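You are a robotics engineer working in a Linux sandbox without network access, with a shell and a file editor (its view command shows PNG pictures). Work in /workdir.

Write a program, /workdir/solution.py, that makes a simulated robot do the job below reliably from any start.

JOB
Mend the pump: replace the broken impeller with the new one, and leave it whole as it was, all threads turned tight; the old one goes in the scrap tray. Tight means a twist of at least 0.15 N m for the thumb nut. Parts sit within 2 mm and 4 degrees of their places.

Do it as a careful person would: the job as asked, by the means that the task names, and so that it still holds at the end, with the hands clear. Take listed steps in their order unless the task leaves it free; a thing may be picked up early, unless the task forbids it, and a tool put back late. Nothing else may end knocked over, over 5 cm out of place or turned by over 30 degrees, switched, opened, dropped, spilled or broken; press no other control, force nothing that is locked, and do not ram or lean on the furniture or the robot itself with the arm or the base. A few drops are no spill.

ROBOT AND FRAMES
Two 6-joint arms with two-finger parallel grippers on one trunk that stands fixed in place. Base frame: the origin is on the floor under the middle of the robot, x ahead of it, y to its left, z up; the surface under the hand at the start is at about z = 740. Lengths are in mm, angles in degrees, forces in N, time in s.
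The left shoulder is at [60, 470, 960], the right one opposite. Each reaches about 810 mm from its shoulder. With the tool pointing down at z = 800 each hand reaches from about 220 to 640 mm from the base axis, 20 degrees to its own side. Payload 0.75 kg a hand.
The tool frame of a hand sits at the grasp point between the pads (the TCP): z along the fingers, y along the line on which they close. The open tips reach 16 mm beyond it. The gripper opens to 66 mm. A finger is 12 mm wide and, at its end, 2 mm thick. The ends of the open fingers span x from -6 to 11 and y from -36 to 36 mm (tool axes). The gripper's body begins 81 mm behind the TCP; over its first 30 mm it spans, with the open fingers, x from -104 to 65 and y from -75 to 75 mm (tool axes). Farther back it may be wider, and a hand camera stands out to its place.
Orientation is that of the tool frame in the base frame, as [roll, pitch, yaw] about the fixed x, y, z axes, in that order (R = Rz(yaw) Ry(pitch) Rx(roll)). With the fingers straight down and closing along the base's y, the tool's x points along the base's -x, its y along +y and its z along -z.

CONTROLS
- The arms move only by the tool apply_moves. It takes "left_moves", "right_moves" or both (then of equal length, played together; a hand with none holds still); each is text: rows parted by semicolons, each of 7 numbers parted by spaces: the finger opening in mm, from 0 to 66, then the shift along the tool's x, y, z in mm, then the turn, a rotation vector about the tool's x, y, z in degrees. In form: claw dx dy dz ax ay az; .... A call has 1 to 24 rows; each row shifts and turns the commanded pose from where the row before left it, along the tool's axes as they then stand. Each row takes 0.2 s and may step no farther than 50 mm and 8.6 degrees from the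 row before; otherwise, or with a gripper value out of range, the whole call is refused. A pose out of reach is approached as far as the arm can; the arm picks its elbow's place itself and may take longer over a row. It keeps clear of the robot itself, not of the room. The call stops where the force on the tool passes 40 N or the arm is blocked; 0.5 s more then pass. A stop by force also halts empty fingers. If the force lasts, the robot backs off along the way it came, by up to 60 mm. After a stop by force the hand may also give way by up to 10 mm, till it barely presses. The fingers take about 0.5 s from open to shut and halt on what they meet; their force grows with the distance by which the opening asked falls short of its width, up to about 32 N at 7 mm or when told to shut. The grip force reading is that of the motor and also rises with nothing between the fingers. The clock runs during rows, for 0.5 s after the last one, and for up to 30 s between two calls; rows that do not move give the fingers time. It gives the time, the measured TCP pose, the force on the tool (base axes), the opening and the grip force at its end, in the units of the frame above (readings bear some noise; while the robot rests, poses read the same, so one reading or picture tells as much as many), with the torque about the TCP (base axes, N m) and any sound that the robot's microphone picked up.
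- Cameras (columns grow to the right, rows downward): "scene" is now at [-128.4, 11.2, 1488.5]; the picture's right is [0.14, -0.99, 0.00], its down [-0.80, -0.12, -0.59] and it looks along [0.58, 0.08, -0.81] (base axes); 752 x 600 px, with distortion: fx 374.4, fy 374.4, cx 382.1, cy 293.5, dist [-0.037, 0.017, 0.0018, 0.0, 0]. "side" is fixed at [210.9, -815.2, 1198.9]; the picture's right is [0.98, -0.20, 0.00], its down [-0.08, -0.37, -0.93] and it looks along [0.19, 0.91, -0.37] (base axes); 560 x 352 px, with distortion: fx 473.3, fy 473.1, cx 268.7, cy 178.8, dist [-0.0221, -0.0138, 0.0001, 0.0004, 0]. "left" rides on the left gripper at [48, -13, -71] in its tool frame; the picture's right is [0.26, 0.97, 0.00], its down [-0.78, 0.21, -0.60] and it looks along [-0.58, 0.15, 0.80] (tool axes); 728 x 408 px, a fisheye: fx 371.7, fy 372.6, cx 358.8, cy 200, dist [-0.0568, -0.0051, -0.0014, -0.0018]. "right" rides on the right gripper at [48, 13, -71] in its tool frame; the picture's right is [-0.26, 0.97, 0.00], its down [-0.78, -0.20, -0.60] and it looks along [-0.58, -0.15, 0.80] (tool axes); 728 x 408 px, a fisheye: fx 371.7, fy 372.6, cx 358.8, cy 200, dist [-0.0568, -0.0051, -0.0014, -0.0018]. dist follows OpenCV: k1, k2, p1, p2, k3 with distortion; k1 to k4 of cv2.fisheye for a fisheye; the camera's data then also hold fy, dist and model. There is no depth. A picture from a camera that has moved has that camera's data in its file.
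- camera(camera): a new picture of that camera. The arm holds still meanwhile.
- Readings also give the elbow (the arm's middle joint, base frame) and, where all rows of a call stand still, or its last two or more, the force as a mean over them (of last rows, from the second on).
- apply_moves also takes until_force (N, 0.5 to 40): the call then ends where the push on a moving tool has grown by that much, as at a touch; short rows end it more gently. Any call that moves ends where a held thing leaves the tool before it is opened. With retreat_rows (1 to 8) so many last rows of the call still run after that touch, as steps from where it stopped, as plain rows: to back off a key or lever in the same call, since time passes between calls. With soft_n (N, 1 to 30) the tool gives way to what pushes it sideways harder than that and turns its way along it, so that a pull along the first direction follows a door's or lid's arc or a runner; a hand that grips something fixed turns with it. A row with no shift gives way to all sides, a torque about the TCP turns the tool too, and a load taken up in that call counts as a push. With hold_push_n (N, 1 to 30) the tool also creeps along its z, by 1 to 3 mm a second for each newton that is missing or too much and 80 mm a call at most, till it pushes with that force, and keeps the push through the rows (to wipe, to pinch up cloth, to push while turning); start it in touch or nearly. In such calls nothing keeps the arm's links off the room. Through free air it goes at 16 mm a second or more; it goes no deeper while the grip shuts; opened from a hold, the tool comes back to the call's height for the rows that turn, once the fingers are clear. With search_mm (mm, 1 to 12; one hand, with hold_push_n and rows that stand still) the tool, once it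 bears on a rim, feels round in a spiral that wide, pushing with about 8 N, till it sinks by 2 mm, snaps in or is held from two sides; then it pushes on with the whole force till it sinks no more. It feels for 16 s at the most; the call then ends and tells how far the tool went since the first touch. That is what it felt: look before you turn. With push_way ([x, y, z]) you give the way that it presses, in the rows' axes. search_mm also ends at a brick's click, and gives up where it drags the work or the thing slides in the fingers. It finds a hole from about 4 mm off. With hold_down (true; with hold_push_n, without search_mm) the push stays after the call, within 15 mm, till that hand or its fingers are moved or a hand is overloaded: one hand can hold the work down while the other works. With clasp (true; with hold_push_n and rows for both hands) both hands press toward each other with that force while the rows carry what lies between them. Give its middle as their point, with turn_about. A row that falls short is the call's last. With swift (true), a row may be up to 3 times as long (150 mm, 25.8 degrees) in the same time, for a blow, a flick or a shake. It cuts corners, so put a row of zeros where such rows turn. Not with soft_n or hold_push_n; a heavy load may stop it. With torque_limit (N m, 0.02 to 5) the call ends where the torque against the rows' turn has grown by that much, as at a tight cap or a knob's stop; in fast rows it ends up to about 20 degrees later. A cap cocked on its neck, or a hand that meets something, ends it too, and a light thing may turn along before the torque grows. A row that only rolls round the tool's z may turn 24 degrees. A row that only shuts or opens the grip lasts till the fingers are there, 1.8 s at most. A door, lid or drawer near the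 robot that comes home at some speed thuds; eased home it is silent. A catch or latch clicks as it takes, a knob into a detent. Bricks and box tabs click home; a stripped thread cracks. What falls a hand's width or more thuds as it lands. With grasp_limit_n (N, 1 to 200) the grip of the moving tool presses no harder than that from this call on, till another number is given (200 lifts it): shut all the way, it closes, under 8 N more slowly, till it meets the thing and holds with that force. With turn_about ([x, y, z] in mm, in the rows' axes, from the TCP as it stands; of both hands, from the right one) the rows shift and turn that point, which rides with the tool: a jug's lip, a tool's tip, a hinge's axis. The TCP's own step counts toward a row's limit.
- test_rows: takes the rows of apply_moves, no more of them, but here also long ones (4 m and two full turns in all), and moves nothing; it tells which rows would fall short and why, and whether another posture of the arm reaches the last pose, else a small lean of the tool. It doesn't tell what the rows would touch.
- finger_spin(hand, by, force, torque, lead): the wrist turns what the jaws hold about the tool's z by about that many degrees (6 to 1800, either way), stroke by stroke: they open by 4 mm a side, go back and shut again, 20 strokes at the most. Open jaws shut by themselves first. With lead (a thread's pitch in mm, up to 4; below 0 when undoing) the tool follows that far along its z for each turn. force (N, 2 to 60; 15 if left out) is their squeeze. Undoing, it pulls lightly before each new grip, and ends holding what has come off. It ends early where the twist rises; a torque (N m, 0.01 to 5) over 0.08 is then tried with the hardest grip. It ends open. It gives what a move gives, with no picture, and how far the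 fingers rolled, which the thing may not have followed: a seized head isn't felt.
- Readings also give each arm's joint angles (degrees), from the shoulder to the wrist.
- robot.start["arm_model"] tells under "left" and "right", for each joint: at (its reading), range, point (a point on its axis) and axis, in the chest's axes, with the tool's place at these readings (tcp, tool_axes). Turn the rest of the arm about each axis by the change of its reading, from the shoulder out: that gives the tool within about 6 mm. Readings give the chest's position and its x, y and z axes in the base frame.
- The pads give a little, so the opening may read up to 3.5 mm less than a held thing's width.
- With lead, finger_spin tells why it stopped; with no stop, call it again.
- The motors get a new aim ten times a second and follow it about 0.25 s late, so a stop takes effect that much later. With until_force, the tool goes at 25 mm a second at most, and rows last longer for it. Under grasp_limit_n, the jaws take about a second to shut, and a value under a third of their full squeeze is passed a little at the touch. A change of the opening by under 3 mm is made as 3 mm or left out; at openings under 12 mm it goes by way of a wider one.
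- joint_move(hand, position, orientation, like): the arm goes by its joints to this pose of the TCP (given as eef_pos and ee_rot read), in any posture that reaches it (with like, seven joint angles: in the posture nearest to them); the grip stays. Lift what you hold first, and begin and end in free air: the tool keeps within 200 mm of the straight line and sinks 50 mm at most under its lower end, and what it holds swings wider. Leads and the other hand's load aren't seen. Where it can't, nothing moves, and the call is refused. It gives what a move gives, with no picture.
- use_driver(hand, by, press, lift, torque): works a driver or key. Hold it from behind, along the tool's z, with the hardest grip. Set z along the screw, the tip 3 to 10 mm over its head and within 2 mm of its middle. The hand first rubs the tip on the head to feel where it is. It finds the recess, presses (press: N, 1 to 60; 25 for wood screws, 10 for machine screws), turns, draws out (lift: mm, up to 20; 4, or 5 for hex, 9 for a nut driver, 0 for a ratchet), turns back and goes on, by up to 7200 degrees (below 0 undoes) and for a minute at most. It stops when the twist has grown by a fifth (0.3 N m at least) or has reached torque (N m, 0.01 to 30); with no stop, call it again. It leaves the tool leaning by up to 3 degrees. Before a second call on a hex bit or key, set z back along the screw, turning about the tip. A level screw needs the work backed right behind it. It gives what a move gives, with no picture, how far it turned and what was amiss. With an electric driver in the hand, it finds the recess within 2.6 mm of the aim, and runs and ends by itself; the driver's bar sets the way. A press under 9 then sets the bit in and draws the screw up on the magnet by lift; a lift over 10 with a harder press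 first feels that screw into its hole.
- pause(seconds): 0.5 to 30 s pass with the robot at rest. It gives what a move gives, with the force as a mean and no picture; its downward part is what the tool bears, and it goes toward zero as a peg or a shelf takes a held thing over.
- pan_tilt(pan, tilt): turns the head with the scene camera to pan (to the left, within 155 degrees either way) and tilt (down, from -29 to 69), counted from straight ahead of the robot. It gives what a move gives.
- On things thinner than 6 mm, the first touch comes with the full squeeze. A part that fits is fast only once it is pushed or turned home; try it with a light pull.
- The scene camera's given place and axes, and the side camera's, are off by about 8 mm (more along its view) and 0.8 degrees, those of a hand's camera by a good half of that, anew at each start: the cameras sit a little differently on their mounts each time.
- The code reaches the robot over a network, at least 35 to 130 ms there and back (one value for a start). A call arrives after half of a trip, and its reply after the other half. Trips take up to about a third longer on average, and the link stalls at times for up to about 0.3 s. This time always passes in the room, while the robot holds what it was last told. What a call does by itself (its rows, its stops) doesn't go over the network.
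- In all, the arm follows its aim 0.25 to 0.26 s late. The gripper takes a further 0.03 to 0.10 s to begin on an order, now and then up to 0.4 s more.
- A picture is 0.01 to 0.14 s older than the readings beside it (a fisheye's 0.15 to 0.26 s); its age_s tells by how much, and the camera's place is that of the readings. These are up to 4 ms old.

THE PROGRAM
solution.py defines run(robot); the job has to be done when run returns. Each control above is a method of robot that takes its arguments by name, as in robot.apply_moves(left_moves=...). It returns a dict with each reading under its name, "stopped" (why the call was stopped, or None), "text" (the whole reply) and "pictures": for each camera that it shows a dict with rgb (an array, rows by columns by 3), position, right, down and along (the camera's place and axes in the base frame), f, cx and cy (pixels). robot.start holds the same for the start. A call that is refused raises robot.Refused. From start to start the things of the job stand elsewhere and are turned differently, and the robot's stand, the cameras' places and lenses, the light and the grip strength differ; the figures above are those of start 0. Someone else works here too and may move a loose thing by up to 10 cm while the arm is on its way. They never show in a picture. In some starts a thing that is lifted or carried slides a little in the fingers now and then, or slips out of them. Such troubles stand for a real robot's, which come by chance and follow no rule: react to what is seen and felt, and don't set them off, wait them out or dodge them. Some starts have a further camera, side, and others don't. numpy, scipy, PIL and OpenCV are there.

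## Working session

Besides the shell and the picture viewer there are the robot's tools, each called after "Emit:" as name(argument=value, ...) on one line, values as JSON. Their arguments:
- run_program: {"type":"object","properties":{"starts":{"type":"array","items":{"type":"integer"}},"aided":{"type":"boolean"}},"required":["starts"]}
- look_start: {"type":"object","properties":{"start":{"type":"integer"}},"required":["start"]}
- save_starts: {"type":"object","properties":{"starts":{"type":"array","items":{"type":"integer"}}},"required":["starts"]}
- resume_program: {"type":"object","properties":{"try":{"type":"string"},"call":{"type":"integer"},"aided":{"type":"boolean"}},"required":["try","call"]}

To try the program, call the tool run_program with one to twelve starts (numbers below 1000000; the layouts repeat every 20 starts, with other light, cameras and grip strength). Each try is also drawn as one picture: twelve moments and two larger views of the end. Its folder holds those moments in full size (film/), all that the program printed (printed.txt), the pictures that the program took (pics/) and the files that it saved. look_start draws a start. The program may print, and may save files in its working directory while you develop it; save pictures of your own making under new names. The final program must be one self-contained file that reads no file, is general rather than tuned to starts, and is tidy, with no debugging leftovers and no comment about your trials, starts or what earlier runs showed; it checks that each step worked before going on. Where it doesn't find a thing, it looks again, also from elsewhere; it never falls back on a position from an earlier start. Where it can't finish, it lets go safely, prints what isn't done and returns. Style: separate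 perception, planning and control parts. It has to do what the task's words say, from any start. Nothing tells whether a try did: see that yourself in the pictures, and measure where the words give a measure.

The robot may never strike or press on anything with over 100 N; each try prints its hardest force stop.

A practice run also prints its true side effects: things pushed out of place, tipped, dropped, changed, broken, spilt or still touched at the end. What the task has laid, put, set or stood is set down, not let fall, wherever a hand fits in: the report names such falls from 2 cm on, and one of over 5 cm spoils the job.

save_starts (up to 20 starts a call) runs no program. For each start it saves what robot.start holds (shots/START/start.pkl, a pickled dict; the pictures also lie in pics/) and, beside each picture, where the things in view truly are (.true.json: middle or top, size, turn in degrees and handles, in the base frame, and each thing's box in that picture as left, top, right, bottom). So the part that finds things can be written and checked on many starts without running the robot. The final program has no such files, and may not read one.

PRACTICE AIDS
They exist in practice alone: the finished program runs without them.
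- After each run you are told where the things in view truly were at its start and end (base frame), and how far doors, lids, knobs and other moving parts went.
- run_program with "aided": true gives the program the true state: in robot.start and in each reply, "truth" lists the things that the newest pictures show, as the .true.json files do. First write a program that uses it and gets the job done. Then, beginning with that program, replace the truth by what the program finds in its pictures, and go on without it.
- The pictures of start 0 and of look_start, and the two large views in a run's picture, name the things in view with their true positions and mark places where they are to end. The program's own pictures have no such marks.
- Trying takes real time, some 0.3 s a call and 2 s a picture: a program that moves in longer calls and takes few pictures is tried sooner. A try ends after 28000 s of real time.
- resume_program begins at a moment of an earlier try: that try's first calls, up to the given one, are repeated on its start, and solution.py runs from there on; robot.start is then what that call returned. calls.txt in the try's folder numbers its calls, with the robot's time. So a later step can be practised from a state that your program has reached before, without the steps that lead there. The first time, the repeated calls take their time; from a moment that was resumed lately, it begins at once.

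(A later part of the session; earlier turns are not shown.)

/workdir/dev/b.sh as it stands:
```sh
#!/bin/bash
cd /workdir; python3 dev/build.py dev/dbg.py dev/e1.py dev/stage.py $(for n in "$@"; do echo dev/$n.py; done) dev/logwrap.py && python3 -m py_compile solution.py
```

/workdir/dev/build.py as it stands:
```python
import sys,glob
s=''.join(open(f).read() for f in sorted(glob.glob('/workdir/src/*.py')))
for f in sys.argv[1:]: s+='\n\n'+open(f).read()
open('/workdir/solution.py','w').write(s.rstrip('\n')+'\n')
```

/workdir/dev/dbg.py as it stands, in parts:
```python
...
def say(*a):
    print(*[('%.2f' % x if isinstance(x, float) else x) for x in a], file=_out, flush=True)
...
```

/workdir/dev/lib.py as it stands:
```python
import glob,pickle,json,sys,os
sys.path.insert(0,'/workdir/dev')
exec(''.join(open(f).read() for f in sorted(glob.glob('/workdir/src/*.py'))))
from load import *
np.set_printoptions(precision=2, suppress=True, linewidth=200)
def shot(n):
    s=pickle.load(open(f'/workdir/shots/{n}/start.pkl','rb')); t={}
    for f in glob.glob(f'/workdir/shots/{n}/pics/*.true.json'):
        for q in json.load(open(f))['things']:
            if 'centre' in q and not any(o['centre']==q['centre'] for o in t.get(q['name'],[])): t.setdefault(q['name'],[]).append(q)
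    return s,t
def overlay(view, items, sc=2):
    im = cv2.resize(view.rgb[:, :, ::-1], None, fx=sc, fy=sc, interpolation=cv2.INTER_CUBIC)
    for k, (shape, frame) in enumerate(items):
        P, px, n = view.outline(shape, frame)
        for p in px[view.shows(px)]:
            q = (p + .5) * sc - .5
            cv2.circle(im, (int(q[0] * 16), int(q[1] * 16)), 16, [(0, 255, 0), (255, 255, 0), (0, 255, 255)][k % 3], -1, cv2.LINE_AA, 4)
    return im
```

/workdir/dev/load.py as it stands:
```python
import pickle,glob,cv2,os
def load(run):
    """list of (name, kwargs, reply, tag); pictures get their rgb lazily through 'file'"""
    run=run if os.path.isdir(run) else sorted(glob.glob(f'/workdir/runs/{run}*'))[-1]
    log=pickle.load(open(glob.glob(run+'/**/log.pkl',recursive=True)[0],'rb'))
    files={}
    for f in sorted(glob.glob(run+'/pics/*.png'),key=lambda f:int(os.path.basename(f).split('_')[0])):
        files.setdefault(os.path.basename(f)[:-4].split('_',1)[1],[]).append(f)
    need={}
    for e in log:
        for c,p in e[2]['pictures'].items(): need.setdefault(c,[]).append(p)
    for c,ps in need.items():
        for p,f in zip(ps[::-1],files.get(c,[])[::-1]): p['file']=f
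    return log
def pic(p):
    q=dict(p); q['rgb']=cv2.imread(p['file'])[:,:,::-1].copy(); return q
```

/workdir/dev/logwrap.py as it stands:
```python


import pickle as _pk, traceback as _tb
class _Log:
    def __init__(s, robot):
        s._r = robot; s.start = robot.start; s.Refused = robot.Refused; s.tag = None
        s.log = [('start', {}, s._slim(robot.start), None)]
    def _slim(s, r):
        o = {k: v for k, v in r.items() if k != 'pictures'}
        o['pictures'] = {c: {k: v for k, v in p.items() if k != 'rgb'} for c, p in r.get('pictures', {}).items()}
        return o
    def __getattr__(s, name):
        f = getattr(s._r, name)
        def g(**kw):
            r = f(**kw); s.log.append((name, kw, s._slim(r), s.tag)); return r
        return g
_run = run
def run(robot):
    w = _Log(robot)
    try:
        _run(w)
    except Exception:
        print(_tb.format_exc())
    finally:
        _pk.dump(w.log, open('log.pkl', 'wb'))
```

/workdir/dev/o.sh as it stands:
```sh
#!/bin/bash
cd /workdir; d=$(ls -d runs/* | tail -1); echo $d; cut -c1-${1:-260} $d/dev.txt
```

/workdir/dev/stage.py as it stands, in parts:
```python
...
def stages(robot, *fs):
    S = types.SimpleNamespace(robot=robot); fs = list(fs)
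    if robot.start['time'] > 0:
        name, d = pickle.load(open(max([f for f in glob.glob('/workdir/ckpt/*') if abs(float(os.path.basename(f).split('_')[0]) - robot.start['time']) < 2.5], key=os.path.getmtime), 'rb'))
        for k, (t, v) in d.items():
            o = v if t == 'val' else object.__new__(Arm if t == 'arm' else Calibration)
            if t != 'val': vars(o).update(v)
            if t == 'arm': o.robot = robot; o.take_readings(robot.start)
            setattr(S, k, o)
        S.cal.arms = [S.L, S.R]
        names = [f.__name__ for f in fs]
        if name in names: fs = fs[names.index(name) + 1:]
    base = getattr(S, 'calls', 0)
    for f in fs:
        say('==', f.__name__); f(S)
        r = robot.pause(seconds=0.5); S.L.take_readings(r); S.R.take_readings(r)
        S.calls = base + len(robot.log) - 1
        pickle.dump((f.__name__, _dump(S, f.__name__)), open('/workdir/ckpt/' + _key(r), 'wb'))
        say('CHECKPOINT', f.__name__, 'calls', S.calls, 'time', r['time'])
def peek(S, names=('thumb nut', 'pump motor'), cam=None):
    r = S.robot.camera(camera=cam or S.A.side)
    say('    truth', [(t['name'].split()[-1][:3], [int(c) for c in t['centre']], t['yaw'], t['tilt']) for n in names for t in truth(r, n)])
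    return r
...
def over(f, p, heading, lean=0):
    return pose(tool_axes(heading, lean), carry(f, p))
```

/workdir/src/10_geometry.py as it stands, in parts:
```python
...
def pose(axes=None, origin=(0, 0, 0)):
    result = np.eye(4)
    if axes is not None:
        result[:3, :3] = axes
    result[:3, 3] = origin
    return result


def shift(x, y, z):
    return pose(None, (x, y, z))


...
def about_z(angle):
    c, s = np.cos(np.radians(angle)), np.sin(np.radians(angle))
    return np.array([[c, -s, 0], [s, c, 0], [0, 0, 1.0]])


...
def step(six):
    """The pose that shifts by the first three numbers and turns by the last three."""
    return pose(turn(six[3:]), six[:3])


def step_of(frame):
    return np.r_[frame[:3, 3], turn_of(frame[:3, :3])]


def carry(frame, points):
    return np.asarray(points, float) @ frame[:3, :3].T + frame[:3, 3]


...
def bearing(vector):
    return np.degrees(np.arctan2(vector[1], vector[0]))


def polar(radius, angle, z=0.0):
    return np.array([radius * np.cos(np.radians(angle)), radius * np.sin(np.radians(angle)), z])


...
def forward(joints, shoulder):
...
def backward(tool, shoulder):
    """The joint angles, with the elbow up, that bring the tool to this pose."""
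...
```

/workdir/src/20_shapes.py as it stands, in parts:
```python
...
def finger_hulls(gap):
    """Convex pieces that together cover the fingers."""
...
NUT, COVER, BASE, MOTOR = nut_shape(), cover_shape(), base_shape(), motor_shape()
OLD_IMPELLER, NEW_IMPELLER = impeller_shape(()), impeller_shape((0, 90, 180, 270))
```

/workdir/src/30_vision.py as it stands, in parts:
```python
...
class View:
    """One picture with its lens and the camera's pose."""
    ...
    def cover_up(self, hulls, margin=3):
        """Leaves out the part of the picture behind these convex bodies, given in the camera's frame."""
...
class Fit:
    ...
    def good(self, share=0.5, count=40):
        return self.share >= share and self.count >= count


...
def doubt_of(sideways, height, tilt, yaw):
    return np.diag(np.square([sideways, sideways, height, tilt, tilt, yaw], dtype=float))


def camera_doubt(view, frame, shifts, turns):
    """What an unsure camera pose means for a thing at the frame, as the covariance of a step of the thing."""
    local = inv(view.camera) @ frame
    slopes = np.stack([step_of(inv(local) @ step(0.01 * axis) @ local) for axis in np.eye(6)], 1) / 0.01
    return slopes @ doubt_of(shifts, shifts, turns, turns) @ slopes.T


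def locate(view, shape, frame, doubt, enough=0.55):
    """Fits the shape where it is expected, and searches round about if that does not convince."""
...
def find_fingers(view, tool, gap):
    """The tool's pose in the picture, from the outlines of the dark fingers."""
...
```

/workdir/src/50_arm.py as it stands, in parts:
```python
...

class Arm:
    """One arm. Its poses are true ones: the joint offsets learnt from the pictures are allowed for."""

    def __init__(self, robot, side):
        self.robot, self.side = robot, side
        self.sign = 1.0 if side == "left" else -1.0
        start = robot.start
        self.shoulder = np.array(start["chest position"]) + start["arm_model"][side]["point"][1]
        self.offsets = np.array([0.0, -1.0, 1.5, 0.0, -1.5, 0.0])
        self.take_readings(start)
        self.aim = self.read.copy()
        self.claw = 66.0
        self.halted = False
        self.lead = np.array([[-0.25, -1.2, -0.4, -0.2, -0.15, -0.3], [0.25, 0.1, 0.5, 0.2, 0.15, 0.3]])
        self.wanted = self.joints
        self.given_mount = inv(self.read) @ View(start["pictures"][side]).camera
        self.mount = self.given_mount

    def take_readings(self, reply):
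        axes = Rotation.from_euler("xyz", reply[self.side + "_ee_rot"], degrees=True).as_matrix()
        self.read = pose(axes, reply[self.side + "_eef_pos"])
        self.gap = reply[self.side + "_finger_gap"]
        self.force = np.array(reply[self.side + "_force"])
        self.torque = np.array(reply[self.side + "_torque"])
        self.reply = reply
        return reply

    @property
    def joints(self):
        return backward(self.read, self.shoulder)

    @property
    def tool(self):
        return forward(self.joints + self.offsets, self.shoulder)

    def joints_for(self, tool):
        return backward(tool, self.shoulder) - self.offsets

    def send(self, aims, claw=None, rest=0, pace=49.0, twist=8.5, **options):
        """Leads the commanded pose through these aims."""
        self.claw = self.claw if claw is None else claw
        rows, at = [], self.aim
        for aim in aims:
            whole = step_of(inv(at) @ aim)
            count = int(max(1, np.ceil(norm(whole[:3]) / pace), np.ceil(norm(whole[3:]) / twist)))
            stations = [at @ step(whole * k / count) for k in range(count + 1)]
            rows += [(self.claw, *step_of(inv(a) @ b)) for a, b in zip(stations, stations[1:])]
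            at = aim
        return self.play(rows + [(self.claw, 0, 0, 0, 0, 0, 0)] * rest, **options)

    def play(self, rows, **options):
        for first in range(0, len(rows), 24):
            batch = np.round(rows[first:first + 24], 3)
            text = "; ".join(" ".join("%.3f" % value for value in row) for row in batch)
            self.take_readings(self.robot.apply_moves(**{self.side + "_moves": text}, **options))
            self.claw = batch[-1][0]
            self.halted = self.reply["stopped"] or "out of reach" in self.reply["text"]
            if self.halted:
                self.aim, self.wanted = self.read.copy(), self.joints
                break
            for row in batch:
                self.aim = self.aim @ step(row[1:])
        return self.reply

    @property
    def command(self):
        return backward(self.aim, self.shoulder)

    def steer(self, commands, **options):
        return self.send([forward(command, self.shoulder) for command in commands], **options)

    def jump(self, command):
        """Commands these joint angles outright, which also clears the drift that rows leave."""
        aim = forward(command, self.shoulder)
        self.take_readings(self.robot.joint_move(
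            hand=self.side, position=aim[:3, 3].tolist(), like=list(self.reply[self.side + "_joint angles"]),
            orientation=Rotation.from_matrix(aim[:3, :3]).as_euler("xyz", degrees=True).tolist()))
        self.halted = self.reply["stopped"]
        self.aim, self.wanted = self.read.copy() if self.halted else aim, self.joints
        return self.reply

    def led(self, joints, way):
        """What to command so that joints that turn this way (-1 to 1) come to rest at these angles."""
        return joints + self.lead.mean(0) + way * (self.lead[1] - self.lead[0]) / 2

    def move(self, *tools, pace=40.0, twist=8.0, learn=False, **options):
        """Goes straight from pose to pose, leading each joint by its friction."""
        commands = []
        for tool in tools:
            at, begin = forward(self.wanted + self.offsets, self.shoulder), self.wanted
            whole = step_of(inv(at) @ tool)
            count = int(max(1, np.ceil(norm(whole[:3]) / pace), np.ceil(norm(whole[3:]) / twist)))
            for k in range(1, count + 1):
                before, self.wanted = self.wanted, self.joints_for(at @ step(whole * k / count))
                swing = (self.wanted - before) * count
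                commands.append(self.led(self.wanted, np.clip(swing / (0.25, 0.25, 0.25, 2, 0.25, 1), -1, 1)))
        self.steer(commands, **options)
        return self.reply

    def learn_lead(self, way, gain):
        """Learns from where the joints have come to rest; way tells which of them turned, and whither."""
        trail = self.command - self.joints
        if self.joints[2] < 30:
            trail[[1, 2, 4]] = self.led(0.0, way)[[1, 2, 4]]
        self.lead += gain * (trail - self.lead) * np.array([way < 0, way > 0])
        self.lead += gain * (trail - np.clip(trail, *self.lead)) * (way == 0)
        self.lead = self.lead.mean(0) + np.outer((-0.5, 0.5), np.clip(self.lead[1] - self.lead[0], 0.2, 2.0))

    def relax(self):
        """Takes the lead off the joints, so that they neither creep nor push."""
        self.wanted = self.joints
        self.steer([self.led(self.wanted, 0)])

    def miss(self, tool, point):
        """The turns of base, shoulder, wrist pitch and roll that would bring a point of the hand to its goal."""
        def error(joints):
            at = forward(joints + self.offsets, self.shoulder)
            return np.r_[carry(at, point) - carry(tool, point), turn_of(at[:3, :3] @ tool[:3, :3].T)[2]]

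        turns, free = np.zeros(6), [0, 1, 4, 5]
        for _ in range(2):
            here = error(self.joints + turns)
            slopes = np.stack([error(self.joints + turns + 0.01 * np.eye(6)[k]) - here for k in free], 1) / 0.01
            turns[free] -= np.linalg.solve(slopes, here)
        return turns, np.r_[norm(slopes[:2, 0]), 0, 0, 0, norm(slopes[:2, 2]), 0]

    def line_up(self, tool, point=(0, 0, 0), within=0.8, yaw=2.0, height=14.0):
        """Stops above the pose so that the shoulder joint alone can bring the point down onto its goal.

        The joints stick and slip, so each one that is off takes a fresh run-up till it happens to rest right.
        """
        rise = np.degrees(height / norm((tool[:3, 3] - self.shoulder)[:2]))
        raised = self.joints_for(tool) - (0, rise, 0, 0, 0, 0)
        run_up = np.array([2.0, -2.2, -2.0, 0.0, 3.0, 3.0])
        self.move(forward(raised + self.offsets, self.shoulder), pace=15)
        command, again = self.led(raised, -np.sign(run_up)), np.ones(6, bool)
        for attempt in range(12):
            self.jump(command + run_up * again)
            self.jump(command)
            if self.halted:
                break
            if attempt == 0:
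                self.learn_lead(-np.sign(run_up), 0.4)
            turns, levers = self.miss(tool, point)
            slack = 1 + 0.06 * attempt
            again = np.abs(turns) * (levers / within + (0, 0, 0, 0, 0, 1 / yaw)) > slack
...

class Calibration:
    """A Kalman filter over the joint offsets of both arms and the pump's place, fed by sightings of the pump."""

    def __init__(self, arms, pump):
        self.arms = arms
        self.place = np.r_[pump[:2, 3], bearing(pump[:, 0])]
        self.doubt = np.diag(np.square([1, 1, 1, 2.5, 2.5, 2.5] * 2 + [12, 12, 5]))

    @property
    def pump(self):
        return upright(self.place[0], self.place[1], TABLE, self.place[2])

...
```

```bash
cd /workdir; cat runs/029_start0/dev.txt runs/029_start11/dev.txt | sed 's/  */ /g'
```

```text
480 B30 0 apex [-3.29 -1.4 -7. -0.22] [0.23 0.25 0.23 0.09] end [-3.83 -1.77 -6.9 -0.17] [0.16 0.39 0.16 0.11] dip [-0.28 0.07 0.17 -0. ] [0.2 0.13 0.5 0. ]
480 B30 -7 apex [-3.53 -1.5 -7.33 -0.15] [0.19 0.28 0.24 0.1 ] end [-3.86 -1.77 -6.58 -0.1 ] [0.22 0.3 0.24 0.12]
480 B15 0 apex [-3.57 -1.38 -6.6 -0.3 ] [0.25 0.2 0.18 0.06] end [-3.9 -1.62 -6.92 -0.17] [0.22 0.19 0.25 0.07]
480 B60 0 apex [-3.09 -1.39 -8.48 -0.15] [0.26 0.16 0.63 0.1 ] end [-3.95 -1.86 -6.67 -0.13] [0.2 0.26 0.22 0.11]
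570 B30 0 apex [-2.86 -3.11 -9.73 -0.38] [0.29 0.25 1.61 0.11] end [-3.57 -3.78 -9.13 -0.28] [0.12 0.53 0.19 0.11] dip [ 0.03 -0. -0.12 -0. ] [0.21 0.17 0.27 0. ]
570 B30 -7 apex [-2.89 -3.17 -9.38 -0.35] [0.35 0.36 1.75 0.05] end [-3.65 -3.74 -9.07 -0.33] [0.18 0.54 0.33 0.05]
570 B15 0 apex [-3.12 -3.39 -9.77 -0.37] [0.18 0.18 0.25 0.09] end [-3.53 -3.62 -9.2 -0.3 ] [0.19 0.31 0.12 0.06]
570 B60 0 apex [ -2.39 -2.91 -13.6 -0.35] [0.16 0.29 0.31 0.11] end [-3.67 -3.59 -9.07 -0.28] [0.04 0.29 0.17 0.07]
640 B30 0 apex [ -4.35 -3.45 -19.58 -0.32] [0.38 0.18 2.03 0.1 ] end [ -4.14 -3.77 -11.27 -0.29] [0.19 0.24 0.19 0.1 ] dip [-0.24 -0.06 -0.47 -0.02] [0.33 0.16 0.35 0.04]
640 B30 -7 apex [ -4.57 -3.34 -20.03 -0.4 ] [0.4 0.34 2.87 0.13] end [ -4.33 -3.8 -11.47 -0.28] [0.11 0.3 0.22 0.05]
640 B15 0 apex [ -4.55 -3.5 -17.12 -0.45] [0.34 0.19 1.5 0.14] end [ -4.14 -3.97 -11.13 -0.37] [0.21 0.3 0.24 0.12]
640 B60 0 apex [ -3.03 -4.01 -11.77 -0.3 ] [0.28 0.29 1.85 0.03] end [ -4.27 -4.63 -11.17 -0.3 ] [0.06 0.38 0.26 0.09]
480 B30 0 apex [-3.73 -1.47 -7.38 -0.22] [0.21 0.25 0.13 0.13] end [-4.53 -1.63 -6.93 -0.12] [0.23 0.29 0.25 0.13] dip [ 0.06 -0.04 -0.27 -0. ] [0.17 0.13 0.46 0. ]
480 B30 -7 apex [-3.67 -1.19 -7.27 -0.18] [0.09 0.18 0.14 0.09] end [-4.5 -1.45 -6.88 -0.13] [0.24 0.23 0.13 0.09]
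480 B15 0 apex [-4.12 -1.35 -7.25 -0.25] [0.19 0.15 0.2 0.11] end [-4.32 -1.63 -7. -0.12] [0.33 0.22 0.25 0.13]
480 B60 0 apex [ -3.57 -1.68 -10.23 -0.15] [0.24 0.25 0.51 0.1 ] end [-4.22 -1.87 -6.88 -0.07] [0.29 0.21 0.15 0.11]
570 B30 0 apex [ -3.32 -3.32 -10.22 -0.43] [0.56 0.26 2.83 0.08] end [-3.82 -3.73 -9.4 -0.33] [0.31 0.29 0.2 0.09] dip [-0.09 0.08 -0.67 -0.02] [0.22 0.14 0.26 0.04]
570 B30 -7 apex [ -3.3 -3.35 -10.95 -0.38] [0.34 0.23 0.98 0.13] end [-3.86 -3.84 -9.55 -0.32] [0.22 0.14 0.15 0.17]
570 B15 0 apex [ -3.65 -3.36 -10.17 -0.35] [0.31 0.28 0.57 0.13] end [-3.93 -3.43 -9.88 -0.28] [0.22 0.17 0.48 0.07]
570 B60 0 apex [ -2.72 -2.97 -14.3 -0.18] [0.34 0.15 0.28 0.11] end [-3.68 -3.62 -9.72 -0.11] [0.16 0.2 0.16 0.13]
640 B30 0 apex [ -4.88 -3.42 -20.17 -0.36] [0.76 0.19 4.17 0.13] end [ -4.45 -3.69 -11.9 -0.27] [0.28 0.73 0.19 0.11] dip [-0.24 -0.03 -0.45 0.01] [0.48 0.13 0.34 0.01]
640 B30 -7 apex [ -5.01 -3.41 -20.73 -0.22] [0.49 0.17 1.74 0.13] end [ -4.75 -3.8 -12.13 -0.14] [0.11 0.39 0.21 0.08]
640 B15 0 apex [ -5.22 -3.66 -19.03 -0.25] [0.47 0.42 2.29 0.11] end [ -4.44 -3.72 -12.08 -0.22] [0.26 0.58 0.37 0.13]
640 B60 0 apex [ -3.33 -3.89 -12.6 -0.32] [0.3 0.24 2.22 0.16] end [ -4.67 -4.1 -11.95 -0.29] [0.22 0.36 0.28 0.11]
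```

```bash
cd /workdir && cat > /tmp/a.py <<'EOF'
import sys; sys.path.insert(0,'/workdir/dev')
from lib import *
for run in ('029_start0','029_start11'):
    log=load(run); s=log[0][2]; sh=np.array(s['chest position'])+s['arm_model']['right']['point'][1]
    prev=None; rows=[]
    for name,kw,r,_ in log:
        if 'right_eef_pos' not in r: continue
        m=backward(pose(Rotation.from_euler('xyz',r['right_ee_rot'],degrees=True).as_matrix(),r['right_eef_pos']),sh)
        if name=='joint_move':
            c=backward(pose(Rotation.from_euler('xyz',kw['orientation'],degrees=True).as_matrix(),kw['position']),sh)
            rows.append(np.r_[c-m,m-prev,m])
        prev=m
    rows=np.array(rows)
    for g in range(3):
        R=rows[g*78:(g+1)*78]
        print(run,g,R[:,12:].mean(0).round(0))
        for j in range(6):
            up=R[:,6+j]>0.4; dn=R[:,6+j]<-0.4
            print('   j%d'%j,'pos %.2f±%.2f (%d)'%(R[up,j].mean(),R[up,j].std(),up.sum()) if up.any() else '', 'neg %.2f±%.2f (%d)'%(R[dn,j].mean(),R[dn,j].std(),dn.sum()) if dn.any() else '',end='')
        print()
EOF
python3 /tmp/a.py
```

```text
029_start0 0 [ 6. 41. 70.  1. 70.  1.]
   j0 pos 0.12±0.06 (24) neg -0.09±0.04 (24)   j1 pos -0.49±0.09 (30) neg -1.83±0.11 (23)   j2 pos 0.05±0.16 (54) neg -1.09±0.16 (24)   j3 pos 0.24±0.11 (24) neg -0.17±0.08 (24)   j4 pos 0.23±0.16 (24) neg -0.26±0.17 (54)   j5 pos 0.29±0.16 (24) neg -0.36±0.13 (24)
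029_start0 1 [ 6. 63. 30.  1. 88.  1.]
   j0 pos 0.00±0.07 (24) neg 0.08±0.05 (24)   j1 pos -0.84±0.54 (18) neg -2.15±0.26 (15)   j2 pos -0.09±0.34 (54) neg -1.01±0.48 (24)   j3 pos 0.23±0.11 (24) neg -0.23±0.11 (24)   j4 pos 0.09±0.35 (24) neg -0.12±0.28 (54)   j5 pos 0.31±0.14 (24) neg -0.33±0.11 (24)
029_start0 2 [ 6. 61. 38.  1. 60.  1.]
   j0 pos -0.04±0.05 (24) neg 0.07±0.06 (24)   j1 pos -0.56±0.16 (20) neg -2.09±0.17 (17)   j2 pos -0.05±0.31 (53) neg -1.33±0.38 (24)   j3 pos 0.23±0.15 (24) neg -0.20±0.15 (24)   j4 pos 0.25±0.32 (24) neg -0.32±0.30 (54)   j5 pos 0.35±0.15 (24) neg -0.35±0.18 (24)
029_start11 0 [ 6. 41. 70.  1. 70.  1.]
   j0 pos 0.11±0.07 (24) neg -0.11±0.06 (24)   j1 pos -0.44±0.08 (32) neg -1.90±0.07 (23)   j2 pos -0.07±0.15 (53) neg -0.89±0.15 (24)   j3 pos 0.29±0.12 (24) neg -0.13±0.11 (24)   j4 pos 0.17±0.15 (24) neg -0.20±0.17 (54)   j5 pos 0.24±0.13 (24) neg -0.38±0.17 (24)
029_start11 1 [ 6. 63. 30.  1. 88.  1.]
   j0 pos 0.01±0.08 (24) neg 0.07±0.05 (24)   j1 pos -0.80±0.45 (25) neg -2.02±0.59 (22)   j2 pos -0.15±0.36 (54) neg -0.86±0.37 (24)   j3 pos 0.24±0.11 (24) neg -0.18±0.10 (24)   j4 pos 0.06±0.27 (24) neg -0.13±0.28 (54)   j5 pos 0.26±0.13 (24) neg -0.32±0.14 (24)
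029_start11 2 [ 6. 61. 38.  1. 60.  1.]
   j0 pos -0.03±0.06 (24) neg 0.07±0.07 (24)   j1 pos -0.63±0.14 (21) neg -2.19±0.19 (19)   j2 pos -0.07±0.29 (53) neg -1.06±0.38 (24)   j3 pos 0.27±0.15 (24) neg -0.20±0.17 (24)   j4 pos 0.11±0.32 (24) neg -0.39±0.27 (54)   j5 pos 0.27±0.16 (24) neg -0.26±0.21 (24)
```

```bash
cd /workdir
python3 - <<'EOF'
s=open('/workdir/src/50_arm.py').read()
a=s.index('class Arm:'); b=s.index('class Calibration:')
new='''class Arm:
    """One arm. Its poses are true ones: the joint offsets learnt from the pictures are allowed for."""

    SIDE_RUN = np.array([3.0, 0, 0, 3.0, 0, 3.0])
    FRICTION = np.array([0.15, 0.65, 0.5, 0.2, 0.2, 0.3])
    DOWNWARD = np.array([-1.0, 1, 1, -1, -1, -1])

    def __init__(self, robot, side):
        self.robot, self.side = robot, side
        self.sign = 1.0 if side == "left" else -1.0
        start = robot.start
        self.shoulder = np.array(start["chest position"]) + start["arm_model"][side]["point"][1]
        self.offsets = np.array([0.0, -1.0, 1.5, 0.0, -1.5, 0.0])
        self.trim = np.array([-0.05, -0.55, 0.0, -0.2, -0.2, -0.3])
        self.take_readings(start)
        self.aim, self.wanted = self.read.copy(), self.joints
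        self.claw = 66.0
        self.halted = False
        self.given_mount = inv(self.read) @ View(start["pictures"][side]).camera
        self.mount = self.given_mount

    def take_readings(self, reply):
        axes = Rotation.from_euler("xyz", reply[self.side + "_ee_rot"], degrees=True).as_matrix()
        self.read = pose(axes, reply[self.side + "_eef_pos"])
        self.gap = reply[self.side + "_finger_gap"]
        self.force = np.array(reply[self.side + "_force"])
        self.torque = np.array(reply[self.side + "_torque"])
        self.reply = reply
        return reply

    @property
    def joints(self):
        return backward(self.read, self.shoulder)

    @property
    def tool(self):
        return forward(self.joints + self.offsets, self.shoulder)

    def joints_for(self, tool):
        return backward(tool, self.shoulder) - self.offsets

    def play(self, rows, **options):
        for first in range(0, len(rows), 24):
            batch = np.round(rows[first:first + 24], 3)
            text = "; ".join(" ".join("%.3f" % value for value in row) for row in batch)
            self.take_readings(self.robot.apply_moves(**{self.side + "_moves": text}, **options))
            self.claw = batch[-1][0]
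            self.halted = self.reply["stopped"] or "out of reach" in self.reply["text"]
            if self.halted:
                self.aim, self.wanted = self.read.copy(), self.joints
                break
            for row in batch:
                self.aim = self.aim @ step(row[1:])

    def steer(self, commands, claw=None, rest=0, **options):
        """Leads the commanded pose through these joint angles."""
        claw = self.claw if claw is None else claw
        rows, at = [], self.aim
        for command in commands:
            whole = step_of(inv(at) @ forward(command, self.shoulder))
            count = int(max(1, np.ceil(norm(whole[:3]) / 49), np.ceil(norm(whole[3:]) / 8.5)))
            stations = [at @ step(whole * k / count) for k in range(count + 1)]
            rows += [(claw, *step_of(inv(a) @ b)) for a, b in zip(stations, stations[1:])]
            at = stations[-1]
        self.play(rows + [(claw, 0, 0, 0, 0, 0, 0)] * rest, **options)

    def jump(self, command):
        """Commands these joint angles outright, which also clears the drift that rows leave."""
        aim = forward(command, self.shoulder)
        self.take_readings(self.robot.joint_move(
            hand=self.side, position=aim[:3, 3].tolist(), like=list(self.reply[self.side + "_joint angles"]),
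            orientation=Rotation.from_matrix(aim[:3, :3]).as_euler("xyz", degrees=True).tolist()))
        self.halted = self.reply["stopped"]
        self.aim, self.wanted = self.read.copy() if self.halted else aim, self.joints

    def led(self, joints, way):
        """What to command so that joints that turn this way (-1 to 1) come to rest at these angles."""
        return joints + self.trim + (way - self.DOWNWARD) * self.FRICTION

    def move(self, *tools, pace=40.0, twist=8.0, **options):
        """Goes straight from pose to pose, leading each joint by its friction."""
        commands = []
        for tool in tools:
            at = forward(self.wanted + self.offsets, self.shoulder)
            whole = step_of(inv(at) @ tool)
            count = int(max(1, np.ceil(norm(whole[:3]) / pace), np.ceil(norm(whole[3:]) / twist)))
            for k in range(1, count + 1):
                before, self.wanted = self.wanted, self.joints_for(at @ step(whole * k / count))
                swing = (self.wanted - before) * count
                commands.append(self.led(self.wanted, np.clip(swing / (0.25, 0.25, 0.25, 2, 0.25, 1), -1, 1)))
        self.steer(commands, **options)

    def sink(self, tool):
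        """Goes on down to a pose below."""
        self.jump(self.joints_for(tool) + self.trim)

    def settle(self, tool, point=(0, 0, 0), within=1.0, height=22.0):
        """Comes down onto the pose till the given point of the hand rests on its goal.

        The joints stick and slip, so that small corrections fail; each attempt takes a whole new run-up.
        """
        for attempt in range(12):
            self.jump(self.joints_for(shift(0, 0, height + 20) @ tool) + self.trim + self.SIDE_RUN)
            self.sink(shift(0, 0, height) @ tool)
            self.sink(tool)
            miss = carry(self.tool, point) - carry(tool, point)
            if self.halted or norm(miss * (1, 1, 0.4)) < within * (1 + 0.06 * attempt):
                break
            self.trim += (self.joints_for(tool) - self.joints) * np.clip(norm(miss) / 2, 0.4, 1.0)
        return np.r_[miss, attempt]

    def relax(self):
        """Takes the lead off the joints, so that they neither creep nor push."""
        self.jump(self.led(self.joints, 0))

    def grip(self, claw, **options):
        self.steer([], claw=claw, rest=3, **options)

    def look(self):
        self.take_readings(self.robot.pause(seconds=0.5))
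        view = View(self.robot.camera(camera=self.side)["pictures"][self.side])
        self.read = view.camera @ inv(self.given_mount)
        view.camera = self.tool @ self.mount
        view.cover_up([carry(inv(self.mount), hull) for hull in finger_hulls(self.gap)])
        return view

    def calibrate(self):
        """Learns how the camera sits on the hand."""
        self.take_readings(self.robot.pause(seconds=0.5))
        view = View(self.robot.camera(camera=self.side)["pictures"][self.side])
        self.given_mount = inv(self.read) @ view.camera
        fit = find_fingers(view, self.read, self.gap)
        if fit.good(0.7, 80):
            self.mount = inv(fit.frame) @ view.camera
        return fit.good(0.7, 80)


'''
open('/workdir/src/50_arm.py','w').write(s[:a]+new+s[b:])
s=open('/workdir/dev/stage.py').read()
s=s.replace("if t == 'arm': o.robot = robot; o.take_readings(robot.start)","""if t == 'arm':
                o.robot = robot; o.take_readings(robot.start)
                if 'trim' not in v: o.trim = np.array([-0.05, -0.55, 0.0, -0.2, -0.2, -0.3]); o.wanted = o.joints; o.halted = False""")
open('/workdir/dev/stage.py','w').write(s)
EOF
cat > dev/e13.py <<'EOF'
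def hull_of(held, r, z0, z1): return carry(held, [polar(r, a, z) for a in range(0, 360, 20) for z in (z0, z1)])
def s_pick_new(S): pass
def both(S, A, shape, hulls, target, name=None):
    cal = S.cal
    v = A.look(); g = locate(v, shape, A.tool @ S.held, doubt_of(.7, .7, 1.5, 1.5)); S.held = inv(A.tool) @ g.frame
    v.cover_up([carry(inv(A.mount), hull_of(S.held, *h)) for h in hulls])
    f = locate(v, target, cal.pump, camera_doubt(v, cal.pump, 2, 1) + doubt_of(1, 1, .1, 1))
    if name: overlay(v, [(target, f.frame)], name)
    S.rel = step_of(inv(f.frame) @ g.frame); S.q = '%.2f/%d %.2f/%d' % (g.share, g.count, f.share, f.count)
    return f.frame
def s_try_new(S):
    A = S.A = S.L; cal = S.cal; h = bearing(cal.pump[:3, 3] - A.shoulder); names = ('pump motor', 'new impeller'); hulls = [(23, 0, 14), (8, 0, 22)]
    def goal(f, z, off=(0, 0)):
        T = over(f, (0, 0, z), h); foot = carry(T, S.held[:3, 3])
        return shift(*(T[:3, 3] - foot + about_z(h) @ (*off, 0))) @ T
    A.move(goal(cal.pump, 125), rest=2); say(A.settle(goal(cal.pump, 100), S.held[:3, 3])); F = both(S, A, NEW_IMPELLER, hulls, MOTOR, 'c')
    say(A.settle(goal(F, 87), S.held[:3, 3]))
    for off in ((0, 0), (0, 0), (0, 0), (1, 0), (-1, 0), (0, 1), (0, -1), (2, 0), (-2, 0), (0, 2), (0, -2), (0, 0)):
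        F = both(S, A, NEW_IMPELLER, hulls, MOTOR); T = goal(F, 86.5, off)
        e = A.settle(T, S.held[:3, 3], 0.35); both(S, A, NEW_IMPELLER, hulls, MOTOR); R = about_z(cal.place[2] - h); r0 = R @ S.rel[:3]; p0 = carry(A.tool, S.held[:3, 3])
        A.sink(shift(0, 0, -7) @ T); d = about_z(-h) @ (carry(A.tool, S.held[:3, 3]) - p0); Fz = A.force
        both(S, A, NEW_IMPELLER, hulls, MOTOR)
        say('off', off, 'e', e, 'seen', r0, 'dip', d, 'F', Fz, 'seen', R @ S.rel[:3], S.rel[3:5], S.q)
        A.move(shift(0, 0, 6) @ T, pace=4); A.settle(T, S.held[:3, 3], 2)
    peek(S, names)
    del S.A
def run(robot): stages(robot, s_pick_new, s_try_new)
EOF
dev/b.sh e13; grep -n "53[5-8]\." runs/020_start0/calls.txt | cut -c1-120; ls ckpt
```

```text
311:311 535.5 s apply_moves
312:312 535.6 s camera
313:313 535.7 s camera
314:314 536.8 s pause
118.40_351.3_-177.8
134.3_1913
143.5_1863
18.10_351.2_-9.3
210.2_1856
254.1_1854
256.9_1866
304.6_1856
320.4_1810
373.6_1857
430.1_1905
472.4_1873
510.0_2002
536.8_1905
538.0_1810
623.4_1862
```

Emit:
resume_program(try="020_start0", call=314, aided=true)

```text
start 0: the program ran to its end; ended at 738 s after 230 calls; force stops 0; side effects: none; picture: runs/030_start0/film.png
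truly, at the start (base frame, mm): pump motor middle [335.0, 4.0, 784.0], turned -74.0 degrees; pump cover middle [347.0, 5.0, 835.0], turned -74.0 degrees; new impeller middle [309.0, 265.0, 757.0], turned 24.0 degrees; thumb nut middle [385.0, 18.0, 831.0], turned -74.0 degrees; thumb nut middle [301.0, 43.0, 831.0], turned -74.0 degrees; thumb nut middle [327.0, -47.0, 831.0], turned -74.0 degrees; broken impeller middle [334.0, 5.0, 822.0], turned -74.0 degrees; scrap tray top [509.0, -221.0, 744.0], turned 78.0 degrees; brown parts board middle [379.0, 228.0, 749.0], turned -91.0 degrees; scrap tray middle [509.0, -221.0, 755.0], turned -102.0 degrees; folded work shorts middle [412.0, 537.0, 764.0], turned -89.0 degrees; folded work shorts middle [402.0, 532.0, 748.0], turned -91.0 degrees; blue work shorts middle [714.0, 286.0, 774.0], its own corners (two of the hem, then the upper outer ends) [[668.0, 296.0, 741.0], [677.0, 167.0, 741.0], [781.0, 168.0, 745.0], [807.0, 316.0, 742.0]], the middle of its top edge [734.0, 211.0, 741.0], 18% lying open; black plug middle [310.0, -418.0, 770.0], turned -90.0 degrees; green plug middle [348.0, -418.0, 770.0], turned -90.0 degrees
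truly, at the end (base frame, mm): pump motor middle [335.0, 4.0, 784.0], turned -74.0 degrees; pump cover middle [414.0, -135.0, 768.0], turned -78.0 degrees; new impeller middle [334.0, 4.0, 823.0], turned 16.0 degrees; thumb nut middle [332.0, -238.0, 758.0], turned -19.0 degrees; thumb nut middle [334.0, -303.0, 758.0], turned -142.0 degrees; thumb nut middle [330.0, -171.0, 758.0], turned -53.0 degrees; broken impeller middle [506.0, -220.0, 755.0], turned -106.0 degrees; scrap tray top [510.0, -222.0, 744.0], turned 78.0 degrees; green plug middle [348.0, -418.0, 770.0], turned -90.0 degrees; black plug middle [310.0, -418.0, 770.0], turned -90.0 degrees; brown plug middle [386.0, -418.0, 770.0], turned -90.0 degrees; blue plug middle [424.0, -418.0, 770.0], turned -90.0 degrees; brown parts board middle [379.0, 228.0, 749.0], turned -91.0 degrees; scrap tray middle [510.0, -222.0, 755.0], turned -102.0 degrees; pump leaflet middle [718.0, -102.0, 873.0], turned -90.0 degrees
```

```bash
cd /workdir && dev/o.sh | sed 's/  */ /g'; grep -o "heard[^\"]*" -r runs/030_start0/*.txt | head
```

```text
runs/030_start0
== s_try_new
[-0.51 -0.43 -0.21 0. ]
[-0.69 -0.24 -0. 1. ]
off (0, 0) e [ 0.19 -0.18 -0.05 0. ] seen [-0.07 -0.09 86.54] dip [ 0.53 -0.07 -4.06] F [ 1.2 -0.9 6.4] seen [-0.17 -0.39 82.51] [-0.62 0.45] 0.66/77 0.95/109
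off (0, 0) e [-0.35 -0.08 -0. 4. ] seen [-0.86 -0.08 85.04] dip [ 0.43 -0.46 -6.31] F [ 0.8 -1.8 2.2] seen [-0.35 -0.25 78.45] [-1.15 -0.58] 0.58/81 0.97/106
off (0, 0) e [-0.18 -0.05 0.62 0. ] seen [-0.47 0.01 85.69] dip [ 0.1 0.22 -0.7 ] F [ 0.6 -1.6 -0.5] seen [-0.56 0.15 85.36] [-1.75 -0.89] 0.25/68 0.87/133
off (1, 0) e [ 0.09 -0.16 0.07 1. ] seen [-0.16 -0.58 85.81] dip [ 0.18 -0.1 -5.74] F [ 1.7 -1.5 6.5] seen [-1.27 -1.69 79.79] [-2.65 -4.87] 0.36/73 0.90/129
off (-1, 0) e [ 0.03 -0.23 -0.03 5. ] seen [-1.5 -1.01 85.86] dip [ 0.03 -0.1 -6.59] F [ 1.9 -1.1 4.5] seen [-1.96 -1.83 78.83] [-3.34 -8.79] 0.31/95 0.88/128
off (0, 1) e [ 0.19 -0.05 -0.13 1. ] seen [-0.84 0.33 85.55] dip [-0.02 0.07 -6.37] F [ 1.4 -1.5 3.3] seen [-0.78 -1.02 78.49] [ -3.8 -11.29] 0.38/103 0.88/130
off (0, -1) e [-0.04 -0.03 -0.05 2. ] seen [-1.87 -1.14 85.48] dip [ 0.64 -0.06 -6.71] F [ 1. -1.5 2.9] seen [-0.77 -1.12 78.49] [ -9.51 -16.15] 0.39/128 0.88/134
off (2, 0) e [-0. 0.11 -0.13 2. ] seen [ 0.05 -0.35 85.03] dip [ 0.07 0.05 -7.47] F [ 1.5 -2.2 2.6] seen [-0.06 -0.36 77.4 ] [ -9.33 -18.4 ] 0.42/133 0.88/139
off (-2, 0) e [ 0.14 -0.08 0.11 0. ] seen [-1.39 -0.43 85.85] dip [ 0.11 -0.11 -6.32] F [ 1.1 -0.8 2.9] seen [-0.39 -0.18 79.74] [ -8.48 -18.35] 0.44/119 0.88/137
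off (0, 2) e [ 0.03 -0.19 0.08 0. ] seen [-1.14 0.16 86. ] dip [ 0.26 -0.02 -6.88] F [ 1.3 -1.1 3.2] seen [-0.51 -0.7 78.94] [ -8.01 -21.77] 0.39/139 0.89/140
off (0, -2) e [-0.19 -0.16 0.21 0. ] seen [-1.09 -1.03 85.89] dip [ 0.51 0.14 -6.92] F [ 1.5 -1.1 0.9] seen [-0.61 -0.95 78.95] [-11.12 -19.94] 0.37/133 0.86/139
off (0, 0) e [-0.3 -0.14 0.13 1. ] seen [-0.71 -0.7 85.64] dip [ 0.06 -0.15 -6.06] F [ 0.5 -2.5 2.6] seen [-0.22 -0.41 79.88] [ -9.09 -18.34] 0.44/132 0.87/142
 truth [('mot', [335, 4, 784], -74.0, 0), ('imp', [334, 4, 823], 16.0, 0)]
CHECKPOINT s_try_new calls 486 time 737.60
```

```bash
cd /workdir && cat > /tmp/a.py <<'EOF'
import sys; sys.path.insert(0,'/workdir/dev')
from lib import *
log=load('030_start0')
for i,(name,kw,r,_) in enumerate(log[:75]):
    if 'left_eef_pos' in r and name!='camera':
        t='; '.join(l for l in r['text'].split('\n') if not any(w in l for w in ('joint angles', 'elbow', 'chest', 'head pan', 'left_', 'right_', 'joints allow','time')))
        if t or name!='joint_move': print(i,name[:5],r['left_eef_pos'],r['left_finger_gap'],r['left_finger_force'],r['stopped'],t[:150])
    elif name=='camera': print(i,'cam',r['pictures']['left']['file'][-12:],[(t['centre'],t['yaw'],t['tilt']) for t in r['truth'] if t['name']=='new impeller' and 'centre' in t])
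EOF
python3 /tmp/a.py
```

```text
0 start [309.8, 266.7, 908.3] 12.7 32.6 None 
1 apply [337.9, 7.5, 902.1] 12.7 31.9 None 
5 pause [336.6, 7.9, 867.5] 12.7 32.3 None 
6 cam 370_left.png [([334.0, 4.0, 851.0], 6.0, 1)]
13 pause [336.6, 7.7, 854.5] 12.7 32.3 None 
14 cam 378_left.png [([334.0, 4.0, 838.0], 6.0, 1)]
18 pause [337.3, 8.0, 854.1] 12.7 31.6 None 
19 cam 383_left.png [([335.0, 4.0, 837.0], 6.0, 1)]
21 pause [337.1, 7.8, 849.9] 12.7 32.2 None 
22 cam 386_left.png [([335.0, 4.0, 833.0], 6.0, 1)]
23 apply [336.2, 8.9, 857.7] 12.7 31.9 None 
27 pause [337.5, 8.7, 854.1] 12.7 31.9 None 
28 cam 392_left.png [([335.0, 5.0, 837.0], 11.0, 0)]
44 pause [337.1, 8.2, 852.7] 12.7 31.7 None 
45 cam 410_left.png [([335.0, 4.0, 835.0], 14.0, 1)]
47 pause [337.1, 7.6, 846.1] 12.7 32.0 None 
48 cam 413_left.png [([335.0, 4.0, 829.0], 14.0, 1)]
49 apply [336.5, 8.6, 856.0] 12.7 32.1 None 
53 pause [337.6, 8.7, 853.4] 12.7 32.3 None 
54 cam 419_left.png [([335.0, 5.0, 836.0], 14.0, 1)]
58 pause [337.2, 7.8, 853.6] 0.0 24.7 None 
59 cam 424_left.png [([335.0, 4.0, 823.0], 15.0, 0)]
60 joint [337.1, 7.9, 853.3] 0.0 25.0 stopped (left hand): the held thing left the tool; the commanded pose is now the measured one stopped (left hand): the held thing left the tool; the commanded pose is now the measured one
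61 pause [337.1, 7.9, 853.3] 0.0 24.9 None 
62 cam 427_left.png [([335.0, 4.0, 823.0], 15.0, 0)]
63 apply [338.4, 5.5, 869.8] 0.0 25.3 None 
67 pause [337.0, 8.0, 854.2] 0.0 25.5 None 
68 cam 433_left.png [([335.0, 4.0, 823.0], 15.0, 0)]
```

```bash
cd /workdir
python3 - <<'EOF'
s=open('/workdir/src/50_arm.py').read()
s=s.replace("""            self.jump(self.joints_for(shift(0, 0, height + 20) @ tool) + self.trim + self.SIDE_RUN)
""","""            aside = self.joints_for(shift(0, 0, height + 20) @ tool) + self.SIDE_RUN
            self.move(shift(0, 0, height) @ tool, forward(aside + self.offsets, self.shoulder), pace=15)
""")
open('/workdir/src/50_arm.py','w').write(s)
s=open('/workdir/dev/e13.py').read()
s=s.replace("goal(F, 87)","goal(F, 88)").replace("goal(F, 86.5, off)","goal(F, 88, off)").replace("shift(0, 0, -7)","shift(0, 0, -10)")
s=s.replace("A.move(shift(0, 0, 6) @ T, pace=4); A.settle(T, S.held[:3, 3], 2)","A.move(shift(0, 0, 8) @ T, pace=4); A.settle(T, S.held[:3, 3], 2)\n        if A.gap < 8: break")
open('/workdir/dev/e13.py','w').write(s)
EOF
dev/b.sh e13
```

```text
(no output)
```

Emit:
resume_program(try="020_start0", call=314, aided=true)

```text
start 0: the program ran to its end; ended at 735 s after 215 calls; force stops 0; side effects: impeller new is still touched; picture: runs/031_start0/film.png
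truly, at the start (base frame, mm): pump motor middle [335.0, 4.0, 784.0], turned -74.0 degrees; pump cover middle [347.0, 5.0, 835.0], turned -74.0 degrees; new impeller middle [309.0, 265.0, 757.0], turned 24.0 degrees; thumb nut middle [385.0, 18.0, 831.0], turned -74.0 degrees; thumb nut middle [301.0, 43.0, 831.0], turned -74.0 degrees; thumb nut middle [327.0, -47.0, 831.0], turned -74.0 degrees; broken impeller middle [334.0, 5.0, 822.0], turned -74.0 degrees; scrap tray top [509.0, -221.0, 744.0], turned 78.0 degrees; brown parts board middle [379.0, 228.0, 749.0], turned -91.0 degrees; scrap tray middle [509.0, -221.0, 755.0], turned -102.0 degrees; folded work shorts middle [412.0, 537.0, 764.0], turned -89.0 degrees; folded work shorts middle [402.0, 532.0, 748.0], turned -91.0 degrees; blue work shorts middle [714.0, 286.0, 774.0], its own corners (two of the hem, then the upper outer ends) [[668.0, 296.0, 741.0], [677.0, 167.0, 741.0], [781.0, 168.0, 745.0], [807.0, 316.0, 742.0]], the middle of its top edge [734.0, 211.0, 741.0], 18% lying open; black plug middle [310.0, -418.0, 770.0], turned -90.0 degrees; green plug middle [348.0, -418.0, 770.0], turned -90.0 degrees
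truly, at the end (base frame, mm): pump motor middle [335.0, 4.0, 784.0], turned -74.0 degrees; pump cover middle [414.0, -135.0, 768.0], turned -78.0 degrees; new impeller middle [336.0, 2.0, 836.0], turned 13.0 degrees; thumb nut middle [332.0, -238.0, 758.0], turned -19.0 degrees; thumb nut middle [334.0, -303.0, 758.0], turned -142.0 degrees; thumb nut middle [330.0, -171.0, 758.0], turned -53.0 degrees; broken impeller middle [506.0, -220.0, 755.0], turned -106.0 degrees; scrap tray top [510.0, -222.0, 744.0], turned 78.0 degrees; green plug middle [348.0, -418.0, 770.0], turned -90.0 degrees; black plug middle [310.0, -418.0, 770.0], turned -90.0 degrees; brown plug middle [386.0, -418.0, 770.0], turned -90.0 degrees; blue plug middle [424.0, -418.0, 770.0], turned -90.0 degrees; brown parts board middle [379.0, 228.0, 749.0], turned -91.0 degrees; scrap tray middle [510.0, -222.0, 755.0], turned -102.0 degrees; pump leaflet middle [718.0, -102.0, 873.0], turned -90.0 degrees
```

```bash
cd /workdir && dev/o.sh | sed 's/  */ /g'
```

```text
runs/031_start0
== s_try_new
[-0.47 -0.4 -0.32 0. ]
[-0.97 -0.13 -0.13 0. ]
off (0, 0) e [-0.1 -0.28 0.3 1. ] seen [ 0.05 -0.19 88.46] dip [ 0.24 0.03 -9.87] F [ 1.7 -1.3 2. ] seen [-0.22 -0.32 78.6 ] [-0.07 0.77] 0.70/77 0.96/106
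off (0, 0) e [-0.18 -0.25 0.09 0. ] seen [ 0.21 -0.61 87.73] dip [ 0.21 0.49 -5.92] F [ 1.2 -4.2 4.2] seen [-0.04 -0.35 78.01] [-0.39 0.31] 0.63/76 0.96/106
off (0, 0) e [ 0.14 -0.06 0.24 1. ] seen [ 0.03 0.09 87.79] dip [-0.36 -0.63 -9.6 ] F [ 1.3 -1.1 3. ] seen [-0.31 -0.46 78. ] [-0.8 0.36] 0.67/76 0.96/106
off (1, 0) e [ 0.1 0.25 -0.39 3. ] seen [ 0.52 0.44 87.33] dip [ 0.5 -0.06 -3.66] F [-0.4 1.5 9.7] seen [ 0.52 0.25 83.98] [-0.4 1.55] 0.70/73 0.94/109
off (-1, 0) e [-0.3 -0.18 -0.02 0. ] seen [-1.58 -0.67 87.16] dip [ 0.7 0.04 -8.55] F [ 2. -0.5 3.3] seen [-1.09 -0.62 77.64] [0.16 2.88] 0.75/72 0.97/108
off (0, 1) e [-0.03 0.07 -0.52 0. ] seen [-0.93 1.01 86.5 ] dip [ 1.34 -0.01 -2.44] F [ 3. -3.3 12.9] seen [-0.14 0.79 84.23] [0.21 3.39] 0.79/72 0.93/107
off (0, -1) e [-0.11 -0.02 0.23 1. ] seen [-0.19 -1.13 87.3 ] dip [ 0.7 -0.07 -3.69] F [ 2.5 -3.5 12.8] seen [-0.54 -0.75 83.07] [0.3 4.53] 0.62/73 0.94/106
off (2, 0) e [ 0.23 -0.15 0.18 0. ] seen [ 1.75 0.15 87.29] dip [ 0.32 0.08 -2.48] F [ 2.8 -3.7 15.2] seen [ 2.13 0.18 85.02] [1.35 4.96] 0.63/73 0.91/111
off (-2, 0) e [ 0. 0.15 -0.15 0. ] seen [-2.25 0.09 87.34] dip [ 0.96 -0.73 -9.15] F [ 1.9 -2.6 2.5] seen [-1.4 -0.75 78.17] [1.38 6.04] 0.68/73 0.97/105
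off (0, 2) e [ 0.08 -0.11 -0.06 2. ] seen [-0.1 1.65 87.56] dip [ 0.62 0.22 -2.41] F [ 1.6 -3.9 14. ] seen [ 0.43 1.7 85.22] [1.46 5.4 ] 0.68/73 0.90/109
off (0, -2) e [-0.15 0.03 -0.21 1. ] seen [-0.61 -2.08 86.99] dip [ 1.01 0.09 -2.6 ] F [ 1.3 -2.7 11.1] seen [-0.24 -2.03 84.5 ] [1.83 6.33] 0.62/73 0.92/110
off (0, 0) e [ 0.2 -0.3 0.19 3. ] seen [-0.46 -0.11 86.73] dip [ 0.52 -0.13 -2.49] F [ 1.5 -2.5 12.4] seen [-0.09 -0.4 84.38] [2.26 6.86] 0.64/74 0.92/107
 truth [('mot', [335, 4, 784], -74.0, 0), ('imp', [337, 2, 837], 13.0, 6)]
CHECKPOINT s_try_new calls 471 time 735.30
```

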